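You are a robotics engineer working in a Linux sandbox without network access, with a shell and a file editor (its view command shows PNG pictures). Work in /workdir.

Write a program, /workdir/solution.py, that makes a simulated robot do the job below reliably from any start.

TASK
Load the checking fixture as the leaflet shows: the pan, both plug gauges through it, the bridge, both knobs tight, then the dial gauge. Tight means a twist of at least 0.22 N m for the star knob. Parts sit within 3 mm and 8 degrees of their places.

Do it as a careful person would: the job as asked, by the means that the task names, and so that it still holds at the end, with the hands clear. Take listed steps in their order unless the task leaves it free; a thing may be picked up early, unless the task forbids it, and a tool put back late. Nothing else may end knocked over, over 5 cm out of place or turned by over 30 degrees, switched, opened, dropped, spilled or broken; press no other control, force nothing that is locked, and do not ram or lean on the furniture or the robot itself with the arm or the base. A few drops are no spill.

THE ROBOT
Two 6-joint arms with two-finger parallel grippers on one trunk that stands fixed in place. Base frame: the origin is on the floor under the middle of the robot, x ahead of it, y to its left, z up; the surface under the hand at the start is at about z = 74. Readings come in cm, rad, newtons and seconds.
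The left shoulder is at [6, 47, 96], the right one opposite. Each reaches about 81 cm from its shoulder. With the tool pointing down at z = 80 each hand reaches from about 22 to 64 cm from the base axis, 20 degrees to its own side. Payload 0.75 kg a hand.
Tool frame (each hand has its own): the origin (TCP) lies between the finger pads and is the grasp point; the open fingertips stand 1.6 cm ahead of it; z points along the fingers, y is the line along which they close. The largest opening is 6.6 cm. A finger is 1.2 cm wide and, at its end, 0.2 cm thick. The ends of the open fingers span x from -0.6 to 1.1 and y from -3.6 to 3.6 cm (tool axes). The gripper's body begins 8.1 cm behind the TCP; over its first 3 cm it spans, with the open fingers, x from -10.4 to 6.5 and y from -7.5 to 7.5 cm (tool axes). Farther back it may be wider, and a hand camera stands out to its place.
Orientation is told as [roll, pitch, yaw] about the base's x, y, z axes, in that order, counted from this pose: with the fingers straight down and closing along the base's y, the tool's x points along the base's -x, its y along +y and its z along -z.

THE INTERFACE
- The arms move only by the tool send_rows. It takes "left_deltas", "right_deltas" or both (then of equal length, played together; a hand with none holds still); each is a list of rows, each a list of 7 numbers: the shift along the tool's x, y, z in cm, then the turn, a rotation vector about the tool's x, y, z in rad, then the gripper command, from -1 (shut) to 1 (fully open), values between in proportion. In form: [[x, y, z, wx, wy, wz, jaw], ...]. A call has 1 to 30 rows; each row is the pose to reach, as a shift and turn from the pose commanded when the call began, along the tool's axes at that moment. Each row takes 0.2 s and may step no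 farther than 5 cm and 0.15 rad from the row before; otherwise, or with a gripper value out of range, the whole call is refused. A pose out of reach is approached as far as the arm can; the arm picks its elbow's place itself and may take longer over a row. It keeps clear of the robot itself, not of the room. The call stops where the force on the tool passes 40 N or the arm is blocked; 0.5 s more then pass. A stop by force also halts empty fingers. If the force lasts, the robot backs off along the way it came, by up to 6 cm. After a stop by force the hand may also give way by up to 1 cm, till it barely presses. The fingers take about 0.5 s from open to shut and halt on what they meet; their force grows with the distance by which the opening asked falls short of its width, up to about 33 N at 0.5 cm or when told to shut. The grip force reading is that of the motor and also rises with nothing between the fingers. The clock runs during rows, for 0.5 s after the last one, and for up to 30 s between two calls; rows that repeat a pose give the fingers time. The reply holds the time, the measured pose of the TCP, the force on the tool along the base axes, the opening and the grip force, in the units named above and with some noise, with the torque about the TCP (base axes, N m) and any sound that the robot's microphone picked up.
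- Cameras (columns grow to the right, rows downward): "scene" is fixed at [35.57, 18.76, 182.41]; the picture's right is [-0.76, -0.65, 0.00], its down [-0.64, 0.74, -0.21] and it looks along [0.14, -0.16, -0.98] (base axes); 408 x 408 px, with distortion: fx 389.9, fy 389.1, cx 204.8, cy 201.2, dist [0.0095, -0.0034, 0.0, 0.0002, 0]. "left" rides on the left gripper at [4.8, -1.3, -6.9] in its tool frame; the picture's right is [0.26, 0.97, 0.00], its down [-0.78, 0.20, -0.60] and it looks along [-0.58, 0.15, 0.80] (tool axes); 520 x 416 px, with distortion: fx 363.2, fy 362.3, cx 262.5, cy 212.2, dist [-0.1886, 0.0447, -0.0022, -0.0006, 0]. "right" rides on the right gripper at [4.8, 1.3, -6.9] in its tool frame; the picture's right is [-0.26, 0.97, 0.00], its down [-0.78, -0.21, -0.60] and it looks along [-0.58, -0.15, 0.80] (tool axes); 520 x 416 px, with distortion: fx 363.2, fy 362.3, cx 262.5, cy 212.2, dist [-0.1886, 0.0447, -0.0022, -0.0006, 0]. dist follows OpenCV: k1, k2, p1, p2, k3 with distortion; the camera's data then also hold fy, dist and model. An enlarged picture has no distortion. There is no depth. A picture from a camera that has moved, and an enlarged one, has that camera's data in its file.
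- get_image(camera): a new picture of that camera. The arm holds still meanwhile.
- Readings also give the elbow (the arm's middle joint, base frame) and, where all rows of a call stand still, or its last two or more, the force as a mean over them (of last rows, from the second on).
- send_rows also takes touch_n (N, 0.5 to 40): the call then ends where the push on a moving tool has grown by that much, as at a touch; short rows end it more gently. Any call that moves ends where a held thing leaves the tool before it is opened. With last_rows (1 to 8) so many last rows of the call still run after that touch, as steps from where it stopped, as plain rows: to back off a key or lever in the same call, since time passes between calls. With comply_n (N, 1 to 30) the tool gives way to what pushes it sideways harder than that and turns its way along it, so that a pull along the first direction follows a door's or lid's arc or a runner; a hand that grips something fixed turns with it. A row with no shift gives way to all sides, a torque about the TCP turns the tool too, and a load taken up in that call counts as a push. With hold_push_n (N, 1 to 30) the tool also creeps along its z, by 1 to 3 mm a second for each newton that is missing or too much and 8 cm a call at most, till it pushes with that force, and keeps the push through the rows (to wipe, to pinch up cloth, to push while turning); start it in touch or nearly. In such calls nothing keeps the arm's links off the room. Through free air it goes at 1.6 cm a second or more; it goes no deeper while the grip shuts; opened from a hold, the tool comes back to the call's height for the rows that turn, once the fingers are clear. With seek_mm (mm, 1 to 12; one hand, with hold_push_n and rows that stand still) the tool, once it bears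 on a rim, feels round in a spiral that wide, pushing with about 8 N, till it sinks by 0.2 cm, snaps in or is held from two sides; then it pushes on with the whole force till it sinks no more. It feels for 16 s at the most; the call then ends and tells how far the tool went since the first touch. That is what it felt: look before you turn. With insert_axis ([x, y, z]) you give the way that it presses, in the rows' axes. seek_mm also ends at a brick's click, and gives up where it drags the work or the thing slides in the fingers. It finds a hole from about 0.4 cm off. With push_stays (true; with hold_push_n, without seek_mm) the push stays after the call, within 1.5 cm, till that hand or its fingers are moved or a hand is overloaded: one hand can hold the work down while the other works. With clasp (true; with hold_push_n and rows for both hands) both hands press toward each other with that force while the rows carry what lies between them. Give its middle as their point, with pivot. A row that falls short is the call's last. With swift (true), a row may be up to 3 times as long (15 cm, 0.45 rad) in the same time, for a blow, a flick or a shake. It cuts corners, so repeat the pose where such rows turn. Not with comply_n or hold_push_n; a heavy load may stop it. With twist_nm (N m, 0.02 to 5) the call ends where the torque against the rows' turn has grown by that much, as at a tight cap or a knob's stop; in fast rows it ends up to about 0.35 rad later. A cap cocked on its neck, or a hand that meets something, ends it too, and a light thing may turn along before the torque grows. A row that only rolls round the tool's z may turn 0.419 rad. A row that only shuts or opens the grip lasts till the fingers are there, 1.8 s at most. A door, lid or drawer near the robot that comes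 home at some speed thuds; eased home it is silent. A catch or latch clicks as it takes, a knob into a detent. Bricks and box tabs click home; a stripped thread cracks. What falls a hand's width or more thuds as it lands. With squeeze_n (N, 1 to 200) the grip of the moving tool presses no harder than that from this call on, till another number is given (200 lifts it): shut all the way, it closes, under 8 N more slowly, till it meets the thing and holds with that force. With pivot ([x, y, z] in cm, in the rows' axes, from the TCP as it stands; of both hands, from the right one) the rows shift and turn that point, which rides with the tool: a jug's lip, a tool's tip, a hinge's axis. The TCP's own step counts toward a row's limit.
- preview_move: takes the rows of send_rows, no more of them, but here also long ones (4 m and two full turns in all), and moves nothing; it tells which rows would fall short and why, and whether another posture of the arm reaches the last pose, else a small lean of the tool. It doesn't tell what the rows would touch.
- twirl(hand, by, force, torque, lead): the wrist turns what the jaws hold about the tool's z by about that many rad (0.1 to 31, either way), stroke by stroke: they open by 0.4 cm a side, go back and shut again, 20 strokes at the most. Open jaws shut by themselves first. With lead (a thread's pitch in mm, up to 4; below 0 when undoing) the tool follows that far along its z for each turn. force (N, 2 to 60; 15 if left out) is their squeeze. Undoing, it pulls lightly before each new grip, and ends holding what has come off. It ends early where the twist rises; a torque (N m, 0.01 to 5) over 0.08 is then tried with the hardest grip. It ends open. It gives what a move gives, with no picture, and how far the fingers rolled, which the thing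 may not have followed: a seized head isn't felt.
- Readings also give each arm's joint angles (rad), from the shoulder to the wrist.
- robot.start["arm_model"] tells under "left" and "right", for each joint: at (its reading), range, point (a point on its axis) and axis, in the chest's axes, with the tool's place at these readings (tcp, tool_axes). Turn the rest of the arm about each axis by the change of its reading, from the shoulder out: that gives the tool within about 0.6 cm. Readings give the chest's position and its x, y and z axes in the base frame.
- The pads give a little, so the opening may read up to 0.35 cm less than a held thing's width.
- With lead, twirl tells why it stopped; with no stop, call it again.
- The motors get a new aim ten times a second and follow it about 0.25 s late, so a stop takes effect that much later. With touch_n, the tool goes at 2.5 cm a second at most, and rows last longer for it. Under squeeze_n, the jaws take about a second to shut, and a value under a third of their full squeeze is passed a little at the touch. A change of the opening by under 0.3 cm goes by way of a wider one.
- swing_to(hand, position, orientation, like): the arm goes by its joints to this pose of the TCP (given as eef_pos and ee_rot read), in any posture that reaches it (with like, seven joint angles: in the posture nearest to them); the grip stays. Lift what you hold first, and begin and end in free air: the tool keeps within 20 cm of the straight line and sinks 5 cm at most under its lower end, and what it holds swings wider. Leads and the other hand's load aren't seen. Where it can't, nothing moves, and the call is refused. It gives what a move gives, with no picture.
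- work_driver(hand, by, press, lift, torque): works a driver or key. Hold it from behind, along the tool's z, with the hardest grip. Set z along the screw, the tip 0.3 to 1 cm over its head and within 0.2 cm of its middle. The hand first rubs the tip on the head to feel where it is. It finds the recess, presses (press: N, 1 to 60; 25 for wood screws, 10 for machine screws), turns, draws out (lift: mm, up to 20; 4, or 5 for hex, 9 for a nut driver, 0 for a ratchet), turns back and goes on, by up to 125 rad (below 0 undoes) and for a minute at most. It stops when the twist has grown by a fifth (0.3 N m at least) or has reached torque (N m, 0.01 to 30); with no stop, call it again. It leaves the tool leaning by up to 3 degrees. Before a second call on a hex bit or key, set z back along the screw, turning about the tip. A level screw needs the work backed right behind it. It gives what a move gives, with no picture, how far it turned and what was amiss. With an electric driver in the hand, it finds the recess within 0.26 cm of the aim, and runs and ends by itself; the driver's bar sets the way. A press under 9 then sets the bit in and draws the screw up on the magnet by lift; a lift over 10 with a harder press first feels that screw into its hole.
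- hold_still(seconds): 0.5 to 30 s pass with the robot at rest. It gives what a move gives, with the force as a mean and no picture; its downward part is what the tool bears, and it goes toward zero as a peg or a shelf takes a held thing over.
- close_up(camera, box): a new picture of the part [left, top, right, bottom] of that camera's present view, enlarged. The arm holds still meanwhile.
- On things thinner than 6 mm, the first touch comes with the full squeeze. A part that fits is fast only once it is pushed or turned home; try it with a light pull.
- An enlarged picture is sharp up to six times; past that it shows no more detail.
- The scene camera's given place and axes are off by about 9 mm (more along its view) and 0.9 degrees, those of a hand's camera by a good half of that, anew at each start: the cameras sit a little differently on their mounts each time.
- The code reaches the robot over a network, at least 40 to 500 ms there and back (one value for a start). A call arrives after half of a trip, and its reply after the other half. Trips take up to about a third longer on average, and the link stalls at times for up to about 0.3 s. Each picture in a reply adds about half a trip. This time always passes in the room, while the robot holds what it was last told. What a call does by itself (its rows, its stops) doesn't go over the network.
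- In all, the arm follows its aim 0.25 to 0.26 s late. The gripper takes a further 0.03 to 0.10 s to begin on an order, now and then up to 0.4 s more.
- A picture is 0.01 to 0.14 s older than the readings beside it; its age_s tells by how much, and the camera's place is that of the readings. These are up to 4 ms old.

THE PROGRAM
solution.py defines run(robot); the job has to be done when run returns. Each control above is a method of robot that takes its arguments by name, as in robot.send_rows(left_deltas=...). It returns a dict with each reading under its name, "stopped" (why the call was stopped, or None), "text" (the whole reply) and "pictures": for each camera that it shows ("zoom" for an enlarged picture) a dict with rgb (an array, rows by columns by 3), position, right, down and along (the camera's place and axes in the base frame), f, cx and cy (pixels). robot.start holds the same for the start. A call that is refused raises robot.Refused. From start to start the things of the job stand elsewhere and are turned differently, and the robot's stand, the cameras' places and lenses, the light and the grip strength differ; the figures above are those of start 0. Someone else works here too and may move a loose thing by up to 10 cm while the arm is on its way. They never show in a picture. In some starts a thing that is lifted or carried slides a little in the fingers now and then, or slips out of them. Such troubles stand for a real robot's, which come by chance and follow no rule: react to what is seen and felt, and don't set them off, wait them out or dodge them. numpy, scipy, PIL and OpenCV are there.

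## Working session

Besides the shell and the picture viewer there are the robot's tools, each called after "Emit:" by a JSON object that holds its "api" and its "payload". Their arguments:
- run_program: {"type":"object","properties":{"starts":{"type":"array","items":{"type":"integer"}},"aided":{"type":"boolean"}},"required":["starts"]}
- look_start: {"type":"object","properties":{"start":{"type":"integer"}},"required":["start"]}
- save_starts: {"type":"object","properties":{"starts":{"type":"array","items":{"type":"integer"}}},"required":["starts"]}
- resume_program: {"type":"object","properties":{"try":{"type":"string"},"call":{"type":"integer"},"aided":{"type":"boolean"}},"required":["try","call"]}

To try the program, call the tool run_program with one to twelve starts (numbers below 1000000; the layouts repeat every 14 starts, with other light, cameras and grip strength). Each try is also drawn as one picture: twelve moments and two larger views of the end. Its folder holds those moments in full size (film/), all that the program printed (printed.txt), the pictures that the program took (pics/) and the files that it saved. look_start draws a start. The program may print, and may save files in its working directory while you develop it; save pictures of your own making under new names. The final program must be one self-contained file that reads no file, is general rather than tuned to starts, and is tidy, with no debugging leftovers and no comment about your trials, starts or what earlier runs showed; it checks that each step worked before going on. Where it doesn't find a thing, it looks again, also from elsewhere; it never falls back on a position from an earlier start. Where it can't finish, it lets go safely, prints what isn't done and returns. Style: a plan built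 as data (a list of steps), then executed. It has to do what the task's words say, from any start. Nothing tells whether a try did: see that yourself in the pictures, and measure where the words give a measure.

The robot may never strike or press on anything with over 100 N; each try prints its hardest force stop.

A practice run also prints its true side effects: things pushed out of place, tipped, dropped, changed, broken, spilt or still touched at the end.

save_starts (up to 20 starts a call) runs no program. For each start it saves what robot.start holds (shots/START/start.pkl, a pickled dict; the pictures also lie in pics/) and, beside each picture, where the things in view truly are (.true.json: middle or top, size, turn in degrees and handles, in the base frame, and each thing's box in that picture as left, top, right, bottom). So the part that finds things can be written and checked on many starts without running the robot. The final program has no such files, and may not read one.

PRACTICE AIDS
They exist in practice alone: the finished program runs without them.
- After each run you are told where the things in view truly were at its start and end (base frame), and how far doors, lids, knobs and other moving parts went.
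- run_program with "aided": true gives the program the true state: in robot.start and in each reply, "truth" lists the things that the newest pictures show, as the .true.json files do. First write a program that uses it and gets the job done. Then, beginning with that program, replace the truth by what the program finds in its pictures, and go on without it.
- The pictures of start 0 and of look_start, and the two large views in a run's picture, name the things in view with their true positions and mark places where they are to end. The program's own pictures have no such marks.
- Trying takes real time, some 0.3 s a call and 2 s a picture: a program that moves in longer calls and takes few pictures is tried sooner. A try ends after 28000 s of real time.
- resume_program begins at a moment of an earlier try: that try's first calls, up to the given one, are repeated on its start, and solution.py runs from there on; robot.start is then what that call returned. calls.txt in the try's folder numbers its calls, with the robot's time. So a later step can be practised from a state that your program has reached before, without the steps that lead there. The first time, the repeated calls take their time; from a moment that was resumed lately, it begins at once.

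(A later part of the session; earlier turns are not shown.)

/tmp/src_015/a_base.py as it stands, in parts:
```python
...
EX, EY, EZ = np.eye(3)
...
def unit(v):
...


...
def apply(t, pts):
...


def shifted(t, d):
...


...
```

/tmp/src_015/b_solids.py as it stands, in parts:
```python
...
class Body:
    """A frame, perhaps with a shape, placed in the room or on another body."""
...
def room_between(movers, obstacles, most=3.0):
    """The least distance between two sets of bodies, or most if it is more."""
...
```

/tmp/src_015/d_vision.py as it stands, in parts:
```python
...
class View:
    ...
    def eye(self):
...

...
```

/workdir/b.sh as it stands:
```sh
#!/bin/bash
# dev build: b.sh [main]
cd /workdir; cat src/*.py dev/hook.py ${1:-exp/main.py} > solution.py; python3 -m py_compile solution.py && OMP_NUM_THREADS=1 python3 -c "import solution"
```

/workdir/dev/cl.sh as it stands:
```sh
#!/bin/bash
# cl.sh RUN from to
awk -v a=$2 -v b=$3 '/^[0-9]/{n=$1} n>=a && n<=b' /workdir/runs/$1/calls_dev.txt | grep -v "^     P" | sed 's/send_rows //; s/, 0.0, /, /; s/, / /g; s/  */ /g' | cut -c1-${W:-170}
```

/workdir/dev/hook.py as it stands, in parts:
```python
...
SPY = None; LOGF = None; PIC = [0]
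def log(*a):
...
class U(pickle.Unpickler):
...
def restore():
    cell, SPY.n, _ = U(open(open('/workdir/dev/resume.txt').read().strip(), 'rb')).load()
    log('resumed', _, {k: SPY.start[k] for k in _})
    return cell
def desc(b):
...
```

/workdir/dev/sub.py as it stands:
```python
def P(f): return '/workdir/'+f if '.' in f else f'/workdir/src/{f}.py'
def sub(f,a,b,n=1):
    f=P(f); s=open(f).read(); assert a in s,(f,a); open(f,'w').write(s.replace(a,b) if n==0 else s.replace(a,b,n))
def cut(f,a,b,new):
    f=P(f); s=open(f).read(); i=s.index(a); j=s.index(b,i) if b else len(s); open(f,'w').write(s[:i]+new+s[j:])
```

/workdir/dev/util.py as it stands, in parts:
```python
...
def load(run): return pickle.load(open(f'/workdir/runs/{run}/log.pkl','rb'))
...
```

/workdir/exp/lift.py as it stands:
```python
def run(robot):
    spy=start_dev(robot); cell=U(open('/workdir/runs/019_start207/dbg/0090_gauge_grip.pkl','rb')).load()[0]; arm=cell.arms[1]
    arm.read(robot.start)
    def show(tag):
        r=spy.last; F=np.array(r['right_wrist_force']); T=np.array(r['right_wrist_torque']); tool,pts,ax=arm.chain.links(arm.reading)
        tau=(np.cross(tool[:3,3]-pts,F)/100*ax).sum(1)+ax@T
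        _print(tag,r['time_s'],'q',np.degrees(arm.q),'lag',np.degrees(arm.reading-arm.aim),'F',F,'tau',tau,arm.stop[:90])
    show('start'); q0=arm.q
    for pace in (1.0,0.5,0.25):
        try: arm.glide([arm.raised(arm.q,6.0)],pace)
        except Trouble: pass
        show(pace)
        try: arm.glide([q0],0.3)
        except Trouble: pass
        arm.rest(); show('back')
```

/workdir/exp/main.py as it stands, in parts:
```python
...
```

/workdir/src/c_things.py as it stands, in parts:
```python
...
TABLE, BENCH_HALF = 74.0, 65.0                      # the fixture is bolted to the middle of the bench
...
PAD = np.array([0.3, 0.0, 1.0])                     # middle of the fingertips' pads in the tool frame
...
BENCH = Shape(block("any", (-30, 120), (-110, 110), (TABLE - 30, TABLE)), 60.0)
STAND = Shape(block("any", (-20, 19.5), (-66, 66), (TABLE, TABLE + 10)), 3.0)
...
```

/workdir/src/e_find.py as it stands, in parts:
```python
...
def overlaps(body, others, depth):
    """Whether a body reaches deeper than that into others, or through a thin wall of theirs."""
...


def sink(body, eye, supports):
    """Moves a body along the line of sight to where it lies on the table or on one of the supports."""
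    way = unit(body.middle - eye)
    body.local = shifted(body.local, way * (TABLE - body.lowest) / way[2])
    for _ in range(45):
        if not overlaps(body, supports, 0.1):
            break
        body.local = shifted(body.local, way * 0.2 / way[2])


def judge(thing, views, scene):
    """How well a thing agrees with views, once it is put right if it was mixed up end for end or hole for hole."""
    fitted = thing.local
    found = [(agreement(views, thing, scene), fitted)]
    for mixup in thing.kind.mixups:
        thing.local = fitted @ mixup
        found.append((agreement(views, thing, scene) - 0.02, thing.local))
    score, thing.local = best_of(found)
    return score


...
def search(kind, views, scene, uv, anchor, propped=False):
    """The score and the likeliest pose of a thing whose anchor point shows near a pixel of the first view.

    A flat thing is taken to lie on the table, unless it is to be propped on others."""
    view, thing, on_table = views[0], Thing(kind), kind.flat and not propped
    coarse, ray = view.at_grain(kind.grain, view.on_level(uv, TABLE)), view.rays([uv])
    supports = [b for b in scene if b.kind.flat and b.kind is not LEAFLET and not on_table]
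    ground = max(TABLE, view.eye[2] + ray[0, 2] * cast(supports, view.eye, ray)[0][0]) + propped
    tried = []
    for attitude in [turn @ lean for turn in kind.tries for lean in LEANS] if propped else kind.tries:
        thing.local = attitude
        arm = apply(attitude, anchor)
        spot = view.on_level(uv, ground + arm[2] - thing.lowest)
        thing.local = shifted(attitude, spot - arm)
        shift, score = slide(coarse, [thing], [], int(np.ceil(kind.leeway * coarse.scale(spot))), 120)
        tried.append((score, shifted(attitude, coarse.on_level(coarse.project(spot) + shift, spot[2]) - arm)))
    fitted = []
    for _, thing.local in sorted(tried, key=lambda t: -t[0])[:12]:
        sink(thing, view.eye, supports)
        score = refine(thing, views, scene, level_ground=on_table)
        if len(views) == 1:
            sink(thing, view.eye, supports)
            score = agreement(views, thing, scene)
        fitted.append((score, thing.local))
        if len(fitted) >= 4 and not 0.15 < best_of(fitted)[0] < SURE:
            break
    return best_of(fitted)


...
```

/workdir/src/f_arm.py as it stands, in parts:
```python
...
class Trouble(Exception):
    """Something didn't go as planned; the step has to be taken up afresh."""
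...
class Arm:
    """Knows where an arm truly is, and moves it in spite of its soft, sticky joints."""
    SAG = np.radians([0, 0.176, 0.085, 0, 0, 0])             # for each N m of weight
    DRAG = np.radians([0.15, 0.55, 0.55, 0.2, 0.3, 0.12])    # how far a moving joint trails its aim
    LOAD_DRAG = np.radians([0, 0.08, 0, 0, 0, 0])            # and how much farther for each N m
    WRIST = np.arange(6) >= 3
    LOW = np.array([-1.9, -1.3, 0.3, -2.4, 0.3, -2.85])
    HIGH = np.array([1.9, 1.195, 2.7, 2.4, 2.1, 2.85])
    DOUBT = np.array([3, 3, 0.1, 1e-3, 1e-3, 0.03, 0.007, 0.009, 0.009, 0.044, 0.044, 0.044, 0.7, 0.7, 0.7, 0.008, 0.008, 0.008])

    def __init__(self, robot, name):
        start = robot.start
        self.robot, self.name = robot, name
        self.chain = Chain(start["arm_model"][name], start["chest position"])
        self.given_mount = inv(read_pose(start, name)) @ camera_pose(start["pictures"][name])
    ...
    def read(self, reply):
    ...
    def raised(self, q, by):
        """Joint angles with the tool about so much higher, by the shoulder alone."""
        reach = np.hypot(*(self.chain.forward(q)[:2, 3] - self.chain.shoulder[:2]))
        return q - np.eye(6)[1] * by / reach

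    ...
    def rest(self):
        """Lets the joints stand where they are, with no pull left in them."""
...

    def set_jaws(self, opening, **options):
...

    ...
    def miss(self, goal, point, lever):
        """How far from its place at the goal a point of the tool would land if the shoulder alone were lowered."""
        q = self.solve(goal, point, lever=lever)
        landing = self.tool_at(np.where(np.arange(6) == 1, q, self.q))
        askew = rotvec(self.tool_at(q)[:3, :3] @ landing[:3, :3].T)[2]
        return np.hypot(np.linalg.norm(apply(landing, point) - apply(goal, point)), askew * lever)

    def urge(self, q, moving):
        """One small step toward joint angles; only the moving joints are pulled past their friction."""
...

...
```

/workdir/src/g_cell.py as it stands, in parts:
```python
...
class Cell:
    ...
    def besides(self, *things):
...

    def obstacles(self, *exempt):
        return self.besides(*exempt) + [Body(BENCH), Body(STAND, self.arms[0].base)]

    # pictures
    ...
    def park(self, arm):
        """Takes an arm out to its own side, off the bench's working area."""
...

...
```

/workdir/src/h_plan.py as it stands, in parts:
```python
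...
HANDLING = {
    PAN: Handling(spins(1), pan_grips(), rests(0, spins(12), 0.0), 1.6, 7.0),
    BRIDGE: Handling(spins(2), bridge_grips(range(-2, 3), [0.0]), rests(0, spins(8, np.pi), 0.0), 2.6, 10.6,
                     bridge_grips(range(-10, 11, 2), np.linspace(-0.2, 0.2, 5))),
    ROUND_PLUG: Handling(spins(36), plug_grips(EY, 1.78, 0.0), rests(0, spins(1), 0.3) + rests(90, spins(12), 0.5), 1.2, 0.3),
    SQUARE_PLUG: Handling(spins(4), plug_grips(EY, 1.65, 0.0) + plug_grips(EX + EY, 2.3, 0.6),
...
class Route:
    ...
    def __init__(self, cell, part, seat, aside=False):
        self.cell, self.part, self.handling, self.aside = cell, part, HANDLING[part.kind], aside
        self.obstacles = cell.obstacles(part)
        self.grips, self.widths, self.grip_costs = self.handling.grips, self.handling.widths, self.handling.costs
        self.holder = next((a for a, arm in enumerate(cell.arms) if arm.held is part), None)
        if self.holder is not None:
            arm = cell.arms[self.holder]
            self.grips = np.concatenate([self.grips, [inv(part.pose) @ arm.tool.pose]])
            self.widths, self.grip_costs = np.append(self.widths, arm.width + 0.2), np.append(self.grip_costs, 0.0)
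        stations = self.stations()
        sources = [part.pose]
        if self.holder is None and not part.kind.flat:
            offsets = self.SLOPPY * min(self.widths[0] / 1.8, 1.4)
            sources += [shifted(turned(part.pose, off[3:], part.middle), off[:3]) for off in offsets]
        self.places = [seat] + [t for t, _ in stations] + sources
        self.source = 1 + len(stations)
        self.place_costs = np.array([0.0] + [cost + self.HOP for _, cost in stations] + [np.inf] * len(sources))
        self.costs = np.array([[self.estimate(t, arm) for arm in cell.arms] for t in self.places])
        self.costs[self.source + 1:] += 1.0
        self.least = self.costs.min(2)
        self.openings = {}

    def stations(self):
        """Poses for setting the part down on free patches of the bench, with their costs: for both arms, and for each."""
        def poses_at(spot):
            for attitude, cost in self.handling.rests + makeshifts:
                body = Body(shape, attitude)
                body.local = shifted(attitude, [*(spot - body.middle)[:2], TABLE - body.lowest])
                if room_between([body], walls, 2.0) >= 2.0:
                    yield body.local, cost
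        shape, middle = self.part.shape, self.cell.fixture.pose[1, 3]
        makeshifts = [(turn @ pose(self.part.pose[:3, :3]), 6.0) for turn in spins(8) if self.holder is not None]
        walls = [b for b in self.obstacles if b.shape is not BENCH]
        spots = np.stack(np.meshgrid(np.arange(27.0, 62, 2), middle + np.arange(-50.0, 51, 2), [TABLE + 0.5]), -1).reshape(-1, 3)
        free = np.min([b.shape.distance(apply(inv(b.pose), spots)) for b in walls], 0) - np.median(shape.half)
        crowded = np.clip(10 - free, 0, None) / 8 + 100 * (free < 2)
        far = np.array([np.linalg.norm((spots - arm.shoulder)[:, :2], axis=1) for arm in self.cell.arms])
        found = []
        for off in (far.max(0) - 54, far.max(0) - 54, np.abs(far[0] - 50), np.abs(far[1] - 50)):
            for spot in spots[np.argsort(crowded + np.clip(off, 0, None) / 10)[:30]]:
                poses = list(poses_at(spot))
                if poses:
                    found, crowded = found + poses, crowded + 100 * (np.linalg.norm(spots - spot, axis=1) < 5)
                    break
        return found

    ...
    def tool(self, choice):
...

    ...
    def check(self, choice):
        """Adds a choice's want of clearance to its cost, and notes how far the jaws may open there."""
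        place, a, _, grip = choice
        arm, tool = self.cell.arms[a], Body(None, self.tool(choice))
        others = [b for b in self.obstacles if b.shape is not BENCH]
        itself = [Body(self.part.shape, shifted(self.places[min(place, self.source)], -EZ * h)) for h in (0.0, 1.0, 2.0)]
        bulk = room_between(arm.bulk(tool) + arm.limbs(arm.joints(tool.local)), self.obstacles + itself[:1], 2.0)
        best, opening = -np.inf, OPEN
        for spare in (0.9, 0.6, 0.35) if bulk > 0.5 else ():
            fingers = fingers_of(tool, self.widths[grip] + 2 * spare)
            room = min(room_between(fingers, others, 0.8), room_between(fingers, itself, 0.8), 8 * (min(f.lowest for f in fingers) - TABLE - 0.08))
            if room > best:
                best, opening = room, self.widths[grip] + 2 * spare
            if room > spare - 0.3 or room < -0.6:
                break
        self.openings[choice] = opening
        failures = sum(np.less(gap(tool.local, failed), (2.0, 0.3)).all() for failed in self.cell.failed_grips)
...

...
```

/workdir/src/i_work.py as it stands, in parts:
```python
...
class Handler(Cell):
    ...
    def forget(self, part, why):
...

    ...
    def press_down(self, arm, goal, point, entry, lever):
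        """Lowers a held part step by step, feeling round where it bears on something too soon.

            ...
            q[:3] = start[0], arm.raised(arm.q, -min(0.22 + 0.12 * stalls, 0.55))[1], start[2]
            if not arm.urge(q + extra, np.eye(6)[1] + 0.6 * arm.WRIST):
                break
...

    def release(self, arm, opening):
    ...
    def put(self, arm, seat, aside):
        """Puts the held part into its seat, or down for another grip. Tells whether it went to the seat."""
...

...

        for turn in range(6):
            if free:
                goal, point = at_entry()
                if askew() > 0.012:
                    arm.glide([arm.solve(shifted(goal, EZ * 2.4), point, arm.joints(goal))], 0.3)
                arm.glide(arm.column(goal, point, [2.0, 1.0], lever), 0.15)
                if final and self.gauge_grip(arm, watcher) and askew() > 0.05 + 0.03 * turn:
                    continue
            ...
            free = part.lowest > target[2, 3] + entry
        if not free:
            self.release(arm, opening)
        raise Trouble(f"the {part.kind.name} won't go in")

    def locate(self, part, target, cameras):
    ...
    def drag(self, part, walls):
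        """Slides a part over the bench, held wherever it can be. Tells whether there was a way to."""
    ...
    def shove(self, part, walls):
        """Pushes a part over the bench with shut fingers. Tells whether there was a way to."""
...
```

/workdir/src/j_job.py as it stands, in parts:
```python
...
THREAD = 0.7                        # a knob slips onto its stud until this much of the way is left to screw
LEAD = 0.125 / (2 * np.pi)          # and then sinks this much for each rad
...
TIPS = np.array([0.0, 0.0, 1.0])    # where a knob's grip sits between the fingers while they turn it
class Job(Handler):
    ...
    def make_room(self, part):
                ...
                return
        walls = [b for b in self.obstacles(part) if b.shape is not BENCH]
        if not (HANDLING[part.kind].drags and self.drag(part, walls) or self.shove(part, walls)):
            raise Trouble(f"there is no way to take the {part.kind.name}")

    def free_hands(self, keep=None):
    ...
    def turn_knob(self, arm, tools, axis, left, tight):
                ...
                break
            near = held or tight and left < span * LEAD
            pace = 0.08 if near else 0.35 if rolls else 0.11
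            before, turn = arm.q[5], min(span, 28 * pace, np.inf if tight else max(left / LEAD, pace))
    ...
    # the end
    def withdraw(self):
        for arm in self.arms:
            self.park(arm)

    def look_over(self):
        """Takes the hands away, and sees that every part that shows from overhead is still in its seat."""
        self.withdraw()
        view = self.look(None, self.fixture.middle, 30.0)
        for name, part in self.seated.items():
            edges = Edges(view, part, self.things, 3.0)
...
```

```bash
cd /workdir && cat > /tmp/e.py <<'E'
from sub import *
sub('g_cell','''    def obstacles(self, *exempt):
        return self.besides(*exempt) + [Body(BENCH), Body(STAND, self.arms[0].base)]
''','''    def walls(self, *exempt):
        return self.besides(*exempt) + [Body(STAND, self.arms[0].base)]

    def obstacles(self):
        return self.walls() + [Body(BENCH)]
''')
sub('h_plan','''        self.obstacles = cell.obstacles(part)
''','''        self.walls = cell.walls(part)
''')
sub('h_plan','''        walls = [b for b in self.obstacles if b.shape is not BENCH]
''','')
sub('h_plan','room_between([body], walls, 2.0)','room_between([body], self.walls, 2.0)')
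sub('h_plan','for b in walls], 0)','for b in self.walls], 0)')
sub('h_plan','''        others = [b for b in self.obstacles if b.shape is not BENCH]
''','')
sub('h_plan','self.obstacles + itself[:1]','[*self.walls, Body(BENCH), itself[0]]')
sub('h_plan','room_between(fingers, others, 0.8)','room_between(fingers, self.walls, 0.8)')
sub('j_job','''        walls = [b for b in self.obstacles(part) if b.shape is not BENCH]
        if not (HANDLING[part.kind].drags and self.drag(part, walls) or self.shove(part, walls)):
            raise Trouble(f"there is no way to take the {part.kind.name}")
''','''        if not (HANDLING[part.kind].drags and self.drag(part, self.walls(part)) or self.shove(part, self.walls(part))):
            self.forget(part, "can't be taken where it lies")
''')
sub('i_work','''        if not free:
            self.release(arm, opening)
        raise Trouble(f"the {part.kind.name} won't go in")
''','''        if free:
            self.put(arm, seat, aside=True)
        else:
            self.release(arm, opening)
        raise Trouble(f"the {part.kind.name} won't go in")
''')
sub('j_job','''    def withdraw(self):
        for arm in self.arms:
            self.park(arm)
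''','''    def withdraw(self):
        """Takes the hands away. What one still holds is first lowered till it bears on something."""
        for arm in self.arms:
            if arm.held:
                self.press_down(arm, shifted(arm.tool.pose, EZ * (TABLE - arm.held.lowest)), PAD, 0.0, 1.0)
                self.release(arm, arm.width + 2.0)
        for arm in self.arms:
            self.park(arm)
''')
# a thing on the bridge
cut('e_find','def sink(','def judge','''def sink(body, eye, supports, floor):
    """Moves a body along the line of sight to its lowest place above a floor that is clear of the supports."""
    way = unit(body.middle - eye)
    body.local = shifted(body.local, way * (floor - body.lowest) / way[2])
    for _ in range(45):
        if not overlaps(body, supports, 0.1):
            break
        body.local = shifted(body.local, way * 0.2 / way[2])


''')
sub('e_find','''    fitted = []
    for _, thing.local in sorted(tried, key=lambda t: -t[0])[:12]:
        sink(thing, view.eye, supports)
''','''    fitted, floors = [], [TABLE] + [ground - 1] * (ground > TABLE + 5)
    for (_, thing.local), floor in product(sorted(tried, key=lambda t: -t[0])[:12], floors):
        sink(thing, view.eye, supports, floor)
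''')
sub('e_find','''            sink(thing, view.eye, supports)
''','''            sink(thing, view.eye, supports, floor)
''')
sub('e_find','if len(fitted) >= 4 and','if len(fitted) >= 4 * len(floors) and')
sub('e_find','[ground - 1] * (ground > TABLE + 5)','[ground - 1] * int(ground > TABLE + 5)')
E
PYTHONPATH=dev python3 /tmp/e.py; grep -n "obstacles(" src/*.py | grep -v "obstacles()" ; ls runs/019_start211/pics | grep png | sed -n '120,175p' | tr '\n' ' '; sed -n 550,580p runs/019_start211/calls.txt | cut -c1-150
```

```text
src/g_cell.py:34:    def obstacles(self):
1097_zoom.png 1098_zoom.png 1099_zoom.png 1100_zoom.png 1101_zoom.png 1102_zoom.png 1103_zoom.png 1104_zoom.png 1107_zoom.png 1108_zoom.png 1109_zoom.png 1110_zoom.png 1111_zoom.png 1112_zoom.png 1113_zoom.png 1117_zoom.png 1118_zoom.png 1119_zoom.png 1120_zoom.png 1123_zoom.png 1124_zoom.png 1125_zoom.png 1126_zoom.png 1127_zoom.png 1128_zoom.png 1131_zoom.png 1132_zoom.png 1135_zoom.png 1136_zoom.png 1139_zoom.png 1140_zoom.png 1141_zoom.png 1144_zoom.png 1147_zoom.png 1148_zoom.png 1149_zoom.png 114_zoom.png 1150_zoom.png 1151_zoom.png 1152_zoom.png 1153_zoom.png 1154_zoom.png 1155_zoom.png 1156_zoom.png 1157_zoom.png 115_zoom.png 1160_zoom.png 1161_zoom.png 1162_zoom.png 1163_zoom.png 1164_zoom.png 1165_zoom.png 1166_zoom.png 1167_zoom.png 1168_zoom.png 1169_zoom.png 550 947.0 s send_rows
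551 948.0 s send_rows
552 948.1 s close_up
553 952.1 s send_rows
554 953.1 s send_rows
555 953.2 s close_up
556 955.5 s close_up
557 955.8 s close_up
558 959.5 s close_up
559 961.2 s close_up
560 963.0 s close_up
561 963.9 s close_up
562 965.0 s close_up
563 966.5 s close_up
564 968.0 s close_up
565 975.5 s send_rows
566 979.1 s send_rows
567 979.2 s close_up
568 979.5 s close_up
569 982.8 s close_up
570 984.4 s close_up
571 986.3 s close_up
572 987.1 s close_up
573 988.8 s close_up
574 990.1 s close_up
575 991.3 s close_up
576 992.1 s close_up
577 992.3 s close_up
578 995.5 s close_up
579 996.4 s close_up
580 997.8 s close_up
```

```bash
cd /workdir && for r in 018_start125 019_start209 019_start210 015_start42; do echo $r; grep "turned\|way_left\|stroke\|sits.*knob" runs/$r/log.txt | cut -c1-260; done; W=150 dev/cl.sh 019_start210 512 532 | grep -v "moved"
```

```text
018_start125
[398 637s] sits left knob True [ 0.15 -0.19 -0.35]
[399 640s] stroke left 300 [0. 0. 1.] lean [6. 6. 6.]
[449 746s] turned (0.0, True)  300:-2 299:10 299:8 299:8 299:7 299:10 215:10
[456 758s] way_left left knob 0.1257728014065378 reckoned -2.886579864025407e-15
[456 758s] stroke left 300 [0. 0. 1.] lean [6. 6. 6.]
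[473 797s] turned (np.float64(3.469446951953614e-18), True)  300:7 61:12
[480 807s] way_left left knob 0.018033722234105154 reckoned -2.886579864025407e-15
[577 968s] sits right knob True [ 0.28  0.32 -0.13]
[578 971s] stroke right 90 [0.47 0.   0.88] lean [32.64 33.96 32.35]
[772 1380s] turned (np.float64(-0.07323378683031684), True)  129:15 126:33 129:29 129:23 129:28 128:46 128:41 129:41 128:35 129:33 128:32 128:45 130:41 129:36 127:42 129:39 129:33 130:40 128:27 130:44 130:37 128:37 129:40 129:44 93:-10T 3:-39T
[779 1393s] way_left right knob -0.027256927886117 reckoned -2.886579864025407e-15
[780 1396s] stroke left 300 [0. 0. 1.] lean [6. 6. 6.]
[798 1437s] turned (np.float64(-0.027562625740757345), True)  76:-28T 4:-23T
[805 1447s] way_left left knob -0.03589343499695308 reckoned -2.886579864025407e-15
019_start209
[402 724s] sits left knob True [ 0.35  0.07 -0.16]
[403 727s] stroke left 300 [0. 0. 1.] lean [6. 6. 6.]
[457 843s] turned (0.0, True)  299:8 299:3 299:4 299:4 299:10 299:4 215:15
[464 856s] way_left left knob -0.015539519949516079 reckoned -2.886579864025407e-15
[511 938s] sits right knob True [ 0.24  0.22 -0.24]
[512 942s] stroke right 80 [0.41 0.   0.91] lean [28.77 30.   28.91]
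[743 1405s] turned (np.float64(-0.08316518446575112), True)  108:27 108:13 107:19 107:29 108:18 109:22 108:24 108:17 108:17 108:24 110:3 108:24 109:24 108:8 108:15 108:23 109:16 108:10 108:19 108:26 109:21 108:20 109:17 108:10 109:14 109:29 109:21 107:29 11:-2
[751 1421s] way_left right knob -0.06440497972437531 reckoned -2.886579864025407e-15
[752 1424s] stroke left 300 [0. 0. 1.] lean [6. 6. 6.]
[770 1469s] turned (np.float64(-0.03267769903718098), True)  84:-29T 10:-22T
[777 1480s] way_left left knob -0.03383642084772309 reckoned -2.886579864025407e-15
019_start210
[395 631s] sits left knob True [ 0.22 -0.09 -0.19]
[396 634s] stroke left 290 [0. 0. 1.] lean [7. 7. 7.]
[446 731s] turned (0.0, True)  289:6 290:6 289:8 289:7 289:7 289:7 276:6
[453 741s] way_left left knob -0.020869788901765718 reckoned -2.886579864025407e-15
[510 820s] sits right knob True [ 0.27  0.08 -0.01]
[511 822s] stroke right 100 [0.41 0.   0.91] lean [28.05 30.   28.36]
[741 1260s] turned (np.float64(-0.09731934881018785), True)  131:28 131:25 132:16 133:23 131:21 131:29 130:29 131:22 132:15 132:24 131:10 132:23 131:14 132:21 131:13 133:25 131:20 131:13 132:17 132:22 131:24 132:19 102:-20T 25:-32T
[749 1275s] way_left right knob -0.06891251887887795 reckoned -2.886579864025407e-15
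[750 1278s] stroke left 290 [0. 0. 1.] lean [7. 7. 7.]
[778 1332s] turned (np.float64(-0.02301316181489476), True)  62:-19T 4:-26T
[785 1341s] way_left left knob -0.03451246044641043 reckoned -2.886579864025407e-15
015_start42
[398 642s] sits left knob True [ 0.14 -0.12 -0.34]
[399 645s] stroke left 300 [0. 0. 1.] lean [7. 7. 7.]
[523 837s] turned (np.float64(0.0), True)  299:7 299:11 39:2T(w2.97) 128:2 58:-0X(w0.0) 95:-4X(w0.0) 299:6 44:-1X(w0.0) 299:8 298:1X(w0.0) 154:4
[532 853s] way_left left knob 0.07569354059048972 reckoned -2.886579864025407e-15
[584 926s] sits right knob True [ 0.35  0.21 -0.14]
[585 928s] stroke right 100 [0.41 0.   0.91] lean [28.11 30.   28.31]
[782 1328s] turned (np.float64(-0.09167538312134692), True)  131:24 131:29 130:26 130:32 130:26 132:7 131:26 131:32 131:15 119:1T 130:14 131:14 131:27 131:25 132:25 131:23 131:12 131:17 131:30 131:25 131:20 131:26 110:-12T 8:-10T
[791 1344s] way_left right knob -0.0746202006346437 reckoned -2.886579864025407e-15
[792 1346s] stroke left 300 [0. 0. 1.] lean [7. 7. 7.]
[814 1395s] turned (np.float64(-0.03788991395523888), True)  41:-1T 69:-24T
[823 1407s] way_left left knob 0.048449757943527016 reckoned -2.886579864025407e-15
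512 829.3 left n30 p[16.54 67.66 101.95] F[3.1 5.2 2.1] T[0.08 -0.03 -0.03] w6.54 g0.0 q[-1.087 -0.421 2.122 -0.012 1.428 0.016]
513 832.4 right n12 p[57.19 -7.02 88.95] F[-4.0 -2.3 1.9] T[0.01 -0.09 -0.04] w5.63 g0.0 q[0.553 0.92 0.761 0.412 1.098 -1.166]
514 835.4 right n12 p[56.95 -7.02 84.5] F[0.1 0.3 1.7] T[-0.11 0.13 0.07] w5.63 g0.1 q[0.553 0.984 0.78 0.428 1.054 -1.203]
515 836.4 right n2 p[56.96 -7.04 84.59] F[-8.8 -4.4 -1.7] T[0.13 -0.13 -0.04] w5.63 g0.1 q[0.553 0.984 0.777 0.426 1.059 -1.199]
516 838.1 right n2 p[56.9 -6.99 84.67] F[-9.2 -4.6 0.2] T[0.05 -0.16 -0.06] w3.28 g33.2 q[0.555 0.984 0.773 0.422 1.063 -1.197]
517 842.8 right n16 p[56.29 -6.32 84.52] F[-7.1 -8.7 0.1] T[-0.28 0.02 0.16] w3.23 g31.7 q[0.782 0.949 0.846 -0.4 0.99 1.089]
518 843.8 right n2 p[56.3 -6.31 84.52] F[1.1 0.9 -0.1] T[-0.32 0.07 -0.06] w3.23 g30.9 q[0.782 0.949 0.845 -0.401 0.991 1.089]
519 845.0 right n2 p[56.27 -6.28 84.52] F[-0.9 -1.1 -0.6] T[0.0 -0.08 0.01] w5.63 g0.0 q[0.782 0.949 0.845 -0.398 0.991 1.089]
520 850.0 right n22 p[56.93 -6.82 84.39] F[-12.7 -7.7 0.1] T[0.02 -0.11 -0.05] w5.63 g0.1 q[0.559 0.998 0.754 0.419 1.07 -1.187]
521 851.0 right n2 p[56.94 -6.86 84.39] F[-2.8 -2.3 -1.8] T[0.11 -0.15 -0.09] w5.63 g0.1 q[0.557 0.998 0.754 0.417 1.072 -1.187]
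522 852.2 right n2 p[56.96 -6.88 84.33] F[13.8 6.9 3.2] T[-0.18 0.42 0.1] w3.3 g32.6 q[0.557 0.993 0.766 0.421 1.061 -1.187]
523 856.0 right n16 p[56.4 -6.29 84.3] F[-8.7 -11.6 -0.4] T[-0.27 -0.08 0.13] w3.21 g31.0 q[0.784 0.972 0.808 -0.405 1.021 1.096]
524 857.0 right n2 p[56.41 -6.29 84.3] F[0.4 -0.2 -0.5] T[-0.2 -0.08 0.01] w3.21 g31.0 q[0.784 0.974 0.805 -0.405 1.025 1.096]
525 858.2 right n2 p[56.38 -6.26 84.3] F[-2.6 -1.8 -1.4] T[0.02 -0.13 0.1] w5.63 g0.1 q[0.784 0.974 0.805 -0.403 1.025 1.096]
526 863.2 right n22 p[57.01 -6.93 84.63] F[-14.4 -8.7 1.3] T[0.02 -0.17 -0.06] w5.63 g0.0 q[0.555 0.993 0.754 0.421 1.073 -1.192]
527 864.2 right n2 p[56.92 -7.01 84.05] F[4.8 3.0 1.9] T[-0.04 0.2 0.05] w5.63 g0.1 q[0.555 0.995 0.77 0.422 1.059 -1.199]
 urged [ 0. 0.13 0. 0.04 0.12 -0.18] went [ 0.01 0.09 0.91 0.08 -0.8 -0.39] lag [ 0. 0.14 1.45 -0.36 -0.82 0.03]
528 865.2 right n2 p[56.99 -7.0 84.07] F[9.6 5.3 -0.6] T[-0.1 0.15 0.05] w5.63 g0.0 q[0.555 0.995 0.771 0.422 1.056 -1.203]
529 867.0 right n2 p[56.96 -7.0 84.07] F[-0.1 0.3 0.6] T[0.15 -0.13 -0.03] w3.3 g32.8 q[0.555 0.995 0.771 0.422 1.056 -1.203]
530 871.4 right n16 p[56.16 -6.23 83.94] F[-7.8 -8.2 0.3] T[-0.11 -0.13 0.12] w3.21 g29.9 q[0.784 0.958 0.846 -0.401 0.986 1.094]
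531 872.4 right n2 p[56.19 -6.22 83.92] F[11.7 10.5 1.4] T[-0.25 0.18 -0.09] w3.21 g30.3 q[0.784 0.96 0.843 -0.403 0.99 1.098]
532 873.6 right n2 p[56.11 -6.25 83.82] F[7.0 7.1 0.6] T[-0.21 0.1 -0.06] w5.63 g0.1 q[0.784 0.96 0.846 -0.401 0.99 1.098]
```

```bash
cd /workdir && cat > /tmp/e.py <<'E'
from sub import *
sub('j_job','''            near = held or tight and left < span * LEAD
''','''            gripped, starting = apply(arm.tool.pose, TIPS), left > THREAD - 0.2
            if starting:        # till the thread has caught, the knob has to be held down on its stud
                arm.urge(arm.raised(arm.q, -0.3), arm.SHOULDER)
            near = held or tight and left < span * LEAD
''')
sub('j_job','''            arm.rest()
            arm.set_jaws(5.6)
''','''            strayed = apply(arm.tool.pose, TIPS) - gripped
            if starting and strayed[2] > 0.3:
                self.press_down(arm, shifted(arm.tool.pose, -strayed), TIPS, THREAD, 0.3)
            arm.rest()
            arm.set_jaws(5.6)
''')
sub('f_arm','''    WRIST = np.arange(6) >= 3
''','''    SHOULDER, WRIST = np.arange(6) == 1, np.arange(6) >= 3
''')
sub('f_arm','q - np.eye(6)[1] * by / reach','q - self.SHOULDER * by / reach')
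sub('f_arm','np.where(np.arange(6) == 1, q, self.q)','np.where(self.SHOULDER, q, self.q)')
sub('i_work','np.eye(6)[1] + 0.6 * arm.WRIST','arm.SHOULDER + 0.6 * arm.WRIST')
sub('dev/hook.py','''    cell, SPY.n, _ = U(open(open('/workdir/dev/resume.txt').read().strip(), 'rb')).load()
    log('resumed', _, {k: SPY.start[k] for k in _})
''','''    path = open('/workdir/dev/resume.txt').read().strip()
    cell, SPY.n, _ = U(open(path, 'rb')).load()
    if not isinstance(SPY.n, int): SPY.n = int(os.path.basename(path)[:4])
    else: log('resumed', _, {k: SPY.start[k] for k in _})
''')
E
PYTHONPATH=dev python3 /tmp/e.py; echo /workdir/runs/019_start211/dbg/0555_wayleft.pkl > dev/resume.txt; ./b.sh
```

```text
(no output)
```

Emit:
{"api": "resume_program", "payload": {"try": "019_start211", "call": 555, "aided": true}}

```text
start 211: the program ran to its end; ended at 1528 s after 315 calls; force stops 0; side effects: none; picture: runs/023_start211/film.png
truly, at the start (base frame, cm): cover pan middle [45.4, 20.8, 75.4], turned -18.0 degrees; round plug gauge middle [40.7, 4.5, 76.2], turned -67.0 degrees; square plug gauge middle [55.7, -16.0, 76.2], turned 92.0 degrees; clamp bridge middle [55.2, 34.4, 74.6], turned -162.0 degrees; dial gauge middle [43.9, -18.1, 75.3], turned -105.0 degrees; star knob middle [43.1, -29.1, 75.0], turned 146.0 degrees; star knob middle [52.5, -27.4, 76.6], turned -158.0 degrees
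truly, at the end (base frame, cm): cover pan middle [52.0, -1.0, 78.6], turned -90.0 degrees; round plug gauge middle [49.2, 3.5, 78.4], turned -52.0 degrees; square plug gauge middle [54.8, -5.5, 78.4], turned 0.0 degrees; clamp bridge middle [52.1, -1.0, 80.6], turned 90.0 degrees; dial gauge middle [52.1, -1.0, 80.4], turned 122.0 degrees; star knob middle [52.0, -11.6, 82.2], turned -68.0 degrees; star knob middle [52.0, 9.6, 82.2], turned -5.0 degrees
ALL DONE
```

```bash
cd /workdir && grep -v settle runs/023_start211/log.txt | cut -c1-200 | head -70; echo /workdir/runs/019_start211/dbg/ck_0530.pkl > dev/resume.txt
```

```text
[555 953s] STEP tighten the right knob
[555 953s] stroke right 300 [0. 0. 1.] lean [0. 0. 0.]
[561 965s] turned (0.7, False) 
[568 975s] way_left right knob None reckoned 0.7
[568 975s] PRINT Trying again: the star knob is off its stud
[577 975s] find star knob star k [52.33 -7.45 82.2 ] tilt 178.4
[577 975s] route star k 4.1 r@s0(52,-8) lean50 a130 o1.8 c1.0 > r@85(55,-51) lean45 a130 o1.8 c0.6 > r@85(54,-52) lean55 a30 o1.8 c0.5 > r@0(51,-12) lean30 a30 o1.8 c0.3
[584 1008s] inspect right star k [52.3  -7.44 82.14] tilt 179.2 moved [-0.03  0.02 -0.05] low 7.13 score 0.33
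[584 1008s] route star k 4.0 r@s0(52,-8) lean51 a130 o1.8 c0.9 > r@85(55,-51) lean45 a130 o1.8 c0.6 > r@85(54,-52) lean55 a30 o1.8 c0.5 > r@0(51,-12) lean30 a30 o1.8 c0.3
[597 1032s] gauge S star k [52.15 -7.44 86.13] tilt 177.4 score 0.47 change [ 0.39 -0.02  0.51]mm [ 4.87  0.35 -1.01]deg
[597 1032s] picked star knob width 3.22 of 3.3
[597 1032s] route star k 2.7 r@109(55,-51) lean46 a131 o1.8 c0.1 > r@109(54,-52) lean55 a30 o1.8 c0.5 > r@0(51,-12) lean30 a30 o1.8 c0.3
[601 1043s] gauge S star k [ 54.95 -51.28  78.51] tilt 81.8 score 0.64 change [ 0.86 -0.06  1.07]mm [-0.82 -3.08 -1.77]deg
[601 1043s] route star k 2.6 r@110(55,-51) lean43 a128 o1.8 c0.1 > r@110(55,-53) lean55 a30 o1.8 c0.5 > r@0(51,-12) lean30 a30 o1.8 c0.3
[604 1051s] trim 1 calls; miss [-0.77 -0.02  0.09] [-0.03  0.37 -0.11] above 0.78
[613 1060s] press 9 calls; above -0.15 off [-0.59 -0.26 -1.45] [-0.06  0.19 -0.06] F [-2.5, 0.2, 5.2]
[616 1065s] route star k 0.8 r@s0(55,-53) lean55 a30 o1.8 c0.6 > r@0(51,-12) lean30 a30 o1.8 c0.3
[622 1076s] inspect right star k [ 53.92 -51.51  75.53] tilt 90.7 moved [-1.02 -0.04 -0.05] low -0.15 score 0.46
[622 1076s] route star k 1.0 r@s0(54,-53) lean51 a40 o1.8 c0.5 > r@0(51,-11) lean40 a40 o1.8 c0.5
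[634 1093s] gauge S star k [ 53.72 -51.66  79.84] tilt 90.3 score 0.49 change [-0.52  0.09 -0.47]mm [0.55 0.39 0.07]deg
[634 1093s] picked star knob width 3.25 of 3.3
[634 1093s] route star k 0.2 r@0(52,-13) lean40 a40 o1.8 c0.2
[642 1114s] gauge W star k [ 51.45 -11.91  86.21] tilt 1.2 score 0.60 change [-0.1   0.13  0.04]mm [ 1.37  1.21 -2.22]deg
[642 1114s] route star k 0.2 r@0(51,-11) lean38 a38 o1.8 c0.2
[651 1141s] gauge W star k [ 51.37 -12.17  85.81] tilt 1.5 score 0.58 change [-0.53 -0.43  2.74]mm [ 0.33 -0.67 -0.54]deg
[651 1141s] route star k 0.2 r@0(52,-13) lean39 a39 o1.8 c0.2
[659 1160s] gauge W star k [ 51.56 -12.14  86.66] tilt 1.1 score 0.61 change [-0.43  0.37  0.2 ]mm [ 0.67  0.95 -0.28]deg
[659 1160s] route star k 0.2 r@0(52,-13) lean38 a38 o1.8 c0.2
[665 1166s] gauge W star k [ 51.61 -12.01  84.7 ] tilt 0.4 score 0.59 change [ 0.    0.2  -0.25]mm [ 0.53  0.12 -0.02]deg
[666 1168s] trim 1 calls; miss [-0.39 -0.48 -0.19] [0.09 0.45 0.75] above 1.21
[673 1176s] press 7 calls; above -0.01 off [ 0.1   0.08 -0.1 ] [0.36 0.63 1.04] F [2.9, 0.2, 7.4]
[679 1180s] located star k [ 51.62 -12.04  82.84] tilt 0.6 in fixture [  0.01 -10.61   7.85] moved [ 0.   -0.   -0.05] score 0.55
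[679 1180s] sits right knob True [ 0.15 -0.05 -0.31]
[679 1180s] stroke right 300 [0. 0. 1.] lean [0. 0. 0.]
[763 1347s] turned (np.float64(-0.09066616512568064), True)  299:4 299:1 299:-1 300:3 299:3 299:6 128:9 128:7 128:7 88:-27T 4:-36T
[770 1357s] way_left right knob -0.07380476009977888 reckoned -2.886579864025407e-15
[771 1360s] CHECKPOINT tighten the right knob
[771 1360s] STEP tighten the left knob
[771 1360s] stroke left 300 [0. 0. 1.] lean [5. 5. 5.]
[791 1404s] turned (np.float64(-0.03798821078439667), True)  99:-27T 10:-22T
[798 1414s] way_left left knob -0.07464722147661296 reckoned -2.886579864025407e-15
[799 1417s] CHECKPOINT tighten the left knob
[799 1417s] STEP stand the dial gauge in the bridge
[799 1417s] route dial g 1.3 r@s69(41,-18) lean36 a20 o1.8 c1.1 > r@0(52,-1) lean20 a20 o1.8 c0.2
[805 1430s] inspect right dial g [ 43.41 -18.43  75.36] tilt 66.8 moved [0.06 0.02 0.03] low 0.03 score 0.56
[805 1430s] route dial g 1.3 r@s69(41,-18) lean37 a20 o1.8 c1.1 > r@0(52,-1) lean20 a20 o1.8 c0.2
[818 1452s] gauge S dial g [ 43.23 -18.26  79.79] tilt 66.6 score 0.61 change [-1.64  0.18  0.52]mm [-1.98  0.3   0.98]deg
[818 1452s] picked dial gauge width 4.06 of 4.2
[818 1452s] route dial g 0.1 r@0(51,-2) lean30 a30 o1.8 c0.1
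[827 1474s] gauge W dial g [51.72 -2.01 87.01] tilt 2.3 score 0.76 change [0.38 0.28 0.39]mm [ 0.91  2.96 -0.71]deg
[827 1474s] route dial g 0.1 r@0(51,-2) lean33 a33 o1.8 c0.1
[833 1481s] gauge W dial g [51.83 -1.4  85.35] tilt 1.3 score 0.79 change [0.25 0.13 0.02]mm [ 0.15 -0.16  0.25]deg
[838 1488s] trim 5 calls; miss [-0.41 -0.94 -0.35] [-0.22 -0.39  0.25] above 1.29
[859 1509s] press 21 calls; above -0.03 off [ 0.15 -0.26 -0.27] [-0.5   0.28 -1.32] F [-3.8, -2.2, 4.1]
[865 1513s] located dial g [51.79 -1.41 80.4 ] tilt 0.2 in fixture [0.04 0.03 3.4 ] moved [ 0.01 -0.    0.01] score 0.61
[865 1513s] sits dial True [ 0.46  0.32 -0.01]
[866 1515s] CHECKPOINT stand the dial gauge in the bridge
[866 1515s] STEP check the loaded fixture
[870 1528s] CHECKPOINT check the loaded fixture
[870 1528s] ALL DONE
```

Emit:
{"api": "resume_program", "payload": {"try": "019_start211", "call": 530, "aided": true}}

```text
start 211: the program ran to its end; ended at 1253 s after 194 calls; force stops 0; side effects: none; picture: runs/024_start211/film.png
truly, at the start (base frame, cm): cover pan middle [45.4, 20.8, 75.4], turned -18.0 degrees; round plug gauge middle [40.7, 4.5, 76.2], turned -67.0 degrees; square plug gauge middle [55.7, -16.0, 76.2], turned 92.0 degrees; clamp bridge middle [55.2, 34.4, 74.6], turned -162.0 degrees; dial gauge middle [43.9, -18.1, 75.3], turned -105.0 degrees; star knob middle [43.1, -29.1, 75.0], turned 146.0 degrees; star knob middle [52.5, -27.4, 76.6], turned -158.0 degrees
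truly, at the end (base frame, cm): cover pan middle [52.0, -1.0, 78.6], turned -90.0 degrees; round plug gauge middle [49.2, 3.5, 78.4], turned -52.0 degrees; square plug gauge middle [54.8, -5.5, 78.4], turned 0.0 degrees; clamp bridge middle [52.0, -1.0, 80.6], turned 90.0 degrees; dial gauge middle [52.0, -1.0, 80.4], turned 115.0 degrees; star knob middle [52.0, -11.6, 82.2], turned -20.0 degrees; star knob middle [52.0, 9.6, 82.2], turned -26.0 degrees
ALL DONE
```

```bash
cd /workdir && W=150 dev/cl.sh 024_start211 535 560 | grep -v "moved"; grep "turned\|press" runs/024_start211/log.txt
```

```text
535 923.0 right n2 p[51.92 -11.18 84.77] F[2.5 0.9 3.2] T[-0.08 0.14 0.01] w5.63 g0.0 q[0.654 0.939 0.773 0.023 1.389 -2.698]
 urged [ 0. 0.19 0. 0.04 -0.26 0.12] went [-0.01 0.08 -0.09 -0. -0.28 0.03] lag [ 0.03 0.32 0.6 -0.24 -0.11 -0.07]
536 924.0 right n2 p[51.88 -11.2 84.43] F[-6.3 -4.4 1.1] T[0.02 -0.05 0.03] w5.63 g0.0 q[0.654 0.942 0.775 0.023 1.388 -2.698]
 urged [0. 0.31 0. 0.08 0.1 0.08] went [ 0.01 0.26 0.11 0.01 -0.12 0. ] lag [ 0.05 0.37 0.8 -0.27 -0.31 -0.05]
537 925.0 right n2 p[51.87 -11.21 84.41] F[1.8 1.7 -0.9] T[0.01 -0.07 -0.01] w5.63 g0.1 q[0.654 0.944 0.775 0.023 1.388 -2.698]
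538 926.7 right n2 p[51.87 -11.2 84.43] F[-0.5 -0.4 -0.6] T[0.11 -0.14 -0.02] w3.29 g22.8 q[0.654 0.942 0.775 0.023 1.388 -2.698]
539 927.7 right n2 p[51.89 -11.19 84.38] F[-14.0 -10.4 3.0] T[0.13 -0.1 0.03] w3.29 g23.1 q[0.654 0.948 0.768 0.023 1.393 -2.698]
 urged [0. 0.3 0. 0. 0. 0. ] went [-0. 0.28 -0.43 0. 0.29 -0.03] lag [ 0.04 0.44 0.25 -0.2 0.21 0. ]
540 931.3 right n15 p[51.88 -11.21 84.27] F[3.6 3.2 9.1] T[-0.09 0.07 0.03] w3.29 g22.8 q[0.654 0.949 0.766 0.024 1.393 2.529]
541 932.3 right n2 p[51.84 -11.22 84.31] F[-7.3 -4.9 0.4] T[0.08 -0.25 -0.04] w3.29 g23.0 q[0.654 0.946 0.773 0.024 1.388 2.529]
542 933.5 right n2 p[51.85 -11.22 84.32] F[2.9 1.3 -0.2] T[-0.02 -0.03 -0.02] w5.6 g0.0 q[0.654 0.946 0.773 0.024 1.389 2.529]
543 937.0 right n14 p[51.99 -11.13 84.56] F[0.8 0.7 -0.5] T[0.02 -0.1 -0.04] w5.6 g0.1 q[0.654 0.946 0.766 0.024 1.388 -2.693]
544 938.0 right n2 p[52.16 -10.99 84.86] F[8.2 6.3 2.0] T[-0.14 0.12 0.0] w5.6 g0.0 q[0.654 0.946 0.756 0.024 1.391 -2.697]
545 939.0 right n2 p[51.7 -11.34 84.02] F[-12.2 -10.3 -0.8] T[0.18 -0.13 0.01] w5.6 g0.1 q[0.654 0.962 0.752 0.024 1.414 -2.697]
 urged [ 0. 0.42 0. 0.06 0.88 -0.03] went [ 0. 0.92 -0.2 0.01 1.33 -0.02] lag [ 0.05 0.78 0.3 -0.26 0.22 -0.11]
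546 940.0 right n2 p[51.81 -11.24 83.75] F[5.9 4.7 -0.1] T[-0.08 0.07 -0.01] w5.6 g0.2 q[0.654 0.963 0.761 0.024 1.398 -2.697]
 urged [ 0. -0. 0. 0.05 -0.59 -0.01] went [ 0.01 0.03 0.46 0.01 -0.96 -0. ] lag [ 0.06 1.64 0.97 -0.24 -0.49 -0.12]
547 942.8 right n11 p[51.78 -11.3 84.34] F[-4.9 -3.5 1.6] T[-0.05 0.06 0.03] w5.6 g0.1 q[0.654 0.951 0.763 0.024 1.405 -2.697]
548 943.9 right n2 p[51.72 -11.34 84.17] F[7.2 5.3 0.2] T[-0.03 0.03 0.0] w5.6 g0.1 q[0.654 0.951 0.768 0.024 1.4 -2.697]
549 945.6 right n2 p[51.65 -11.22 84.16] F[-2.3 -1.0 0.2] T[0.04 -0.1 0.02] w3.29 g23.1 q[0.654 0.951 0.768 0.028 1.4 -2.697]
550 946.6 right n2 p[51.66 -11.22 84.14] F[-2.3 -1.4 4.3] T[-0.15 -0.03 -0.05] w3.29 g22.9 q[0.654 0.951 0.77 0.028 1.398 -2.697]
 urged [0. 0.3 0. 0. 0. 0. ] went [-0.01 -0.03 0.1 0.02 -0.13 0.01] lag [ 0.02 0.24 0.97 -0.18 -0.5 -0.12]
551 950.2 right n15 p[51.85 -11.35 84.05] F[10.8 7.6 9.9] T[-0.1 0.11 0.05] w3.29 g22.9 q[0.653 0.96 0.756 0.026 1.405 2.527]
552 951.2 right n2 p[51.81 -11.37 84.08] F[-5.2 -3.5 -0.5] T[0.1 -0.22 -0.03] w3.29 g22.8 q[0.653 0.956 0.763 0.026 1.403 2.532]
553 952.4 right n2 p[51.8 -11.37 84.1] F[-1.4 -0.2 -1.7] T[0.08 -0.15 0.02] w5.6 g0.1 q[0.653 0.956 0.761 0.026 1.405 2.532]
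554 955.8 right n14 p[51.82 -11.36 84.29] F[-2.5 -2.1 -0.3] T[0.01 0.07 -0.04] w5.6 g0.0 q[0.653 0.955 0.756 0.026 1.41 -2.691]
555 956.8 right n2 p[51.84 -11.35 84.36] F[-7.4 -6.1 -2.8] T[0.16 -0.13 -0.09] w5.6 g0.0 q[0.653 0.955 0.754 0.026 1.412 -2.691]
556 958.0 right n2 p[51.79 -11.22 84.45] F[-0.4 1.0 -0.7] T[-0.06 -0.01 -0.03] w3.29 g22.8 q[0.654 0.955 0.75 0.028 1.414 -2.693]
557 961.6 right n15 p[51.84 -11.27 84.4] F[-11.1 -7.9 -2.1] T[0.11 -0.2 0.04] w3.25 g22.7 q[0.653 0.96 0.745 0.028 1.417 2.536]
558 962.6 right n2 p[51.84 -11.27 84.4] F[-13.7 -10.3 -2.4] T[0.17 -0.24 -0.05] w3.25 g22.7 q[0.653 0.96 0.744 0.028 1.419 2.538]
559 963.8 right n2 p[52.01 -11.13 84.91] F[-1.8 -0.6 -1.1] T[-0.03 -0.01 -0.01] w5.56 g0.1 q[0.653 0.96 0.728 0.028 1.428 2.538]
560 967.2 right n14 p[51.88 -11.26 84.23] F[4.9 4.0 -0.2] T[0.01 0.02 -0.02] w5.56 g0.1 q[0.653 0.962 0.747 0.026 1.412 -2.698]
[612 1067s] turned (np.float64(-0.1015197773618845), True)  300:3 299:5 300:5 299:3 299:4 299:4 128:6 128:2 128:9 107:-26T 17:-24T
[648 1138s] turned (np.float64(-0.05045518717501559), True)  111:-10T 30:-15T 4:-18T
[713 1233s] press 21 calls; above 0.01 off [0.24 0.05 0.14] [-0.44  0.61 -0.76] F [-5.1, -5.6, 4.2]
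```

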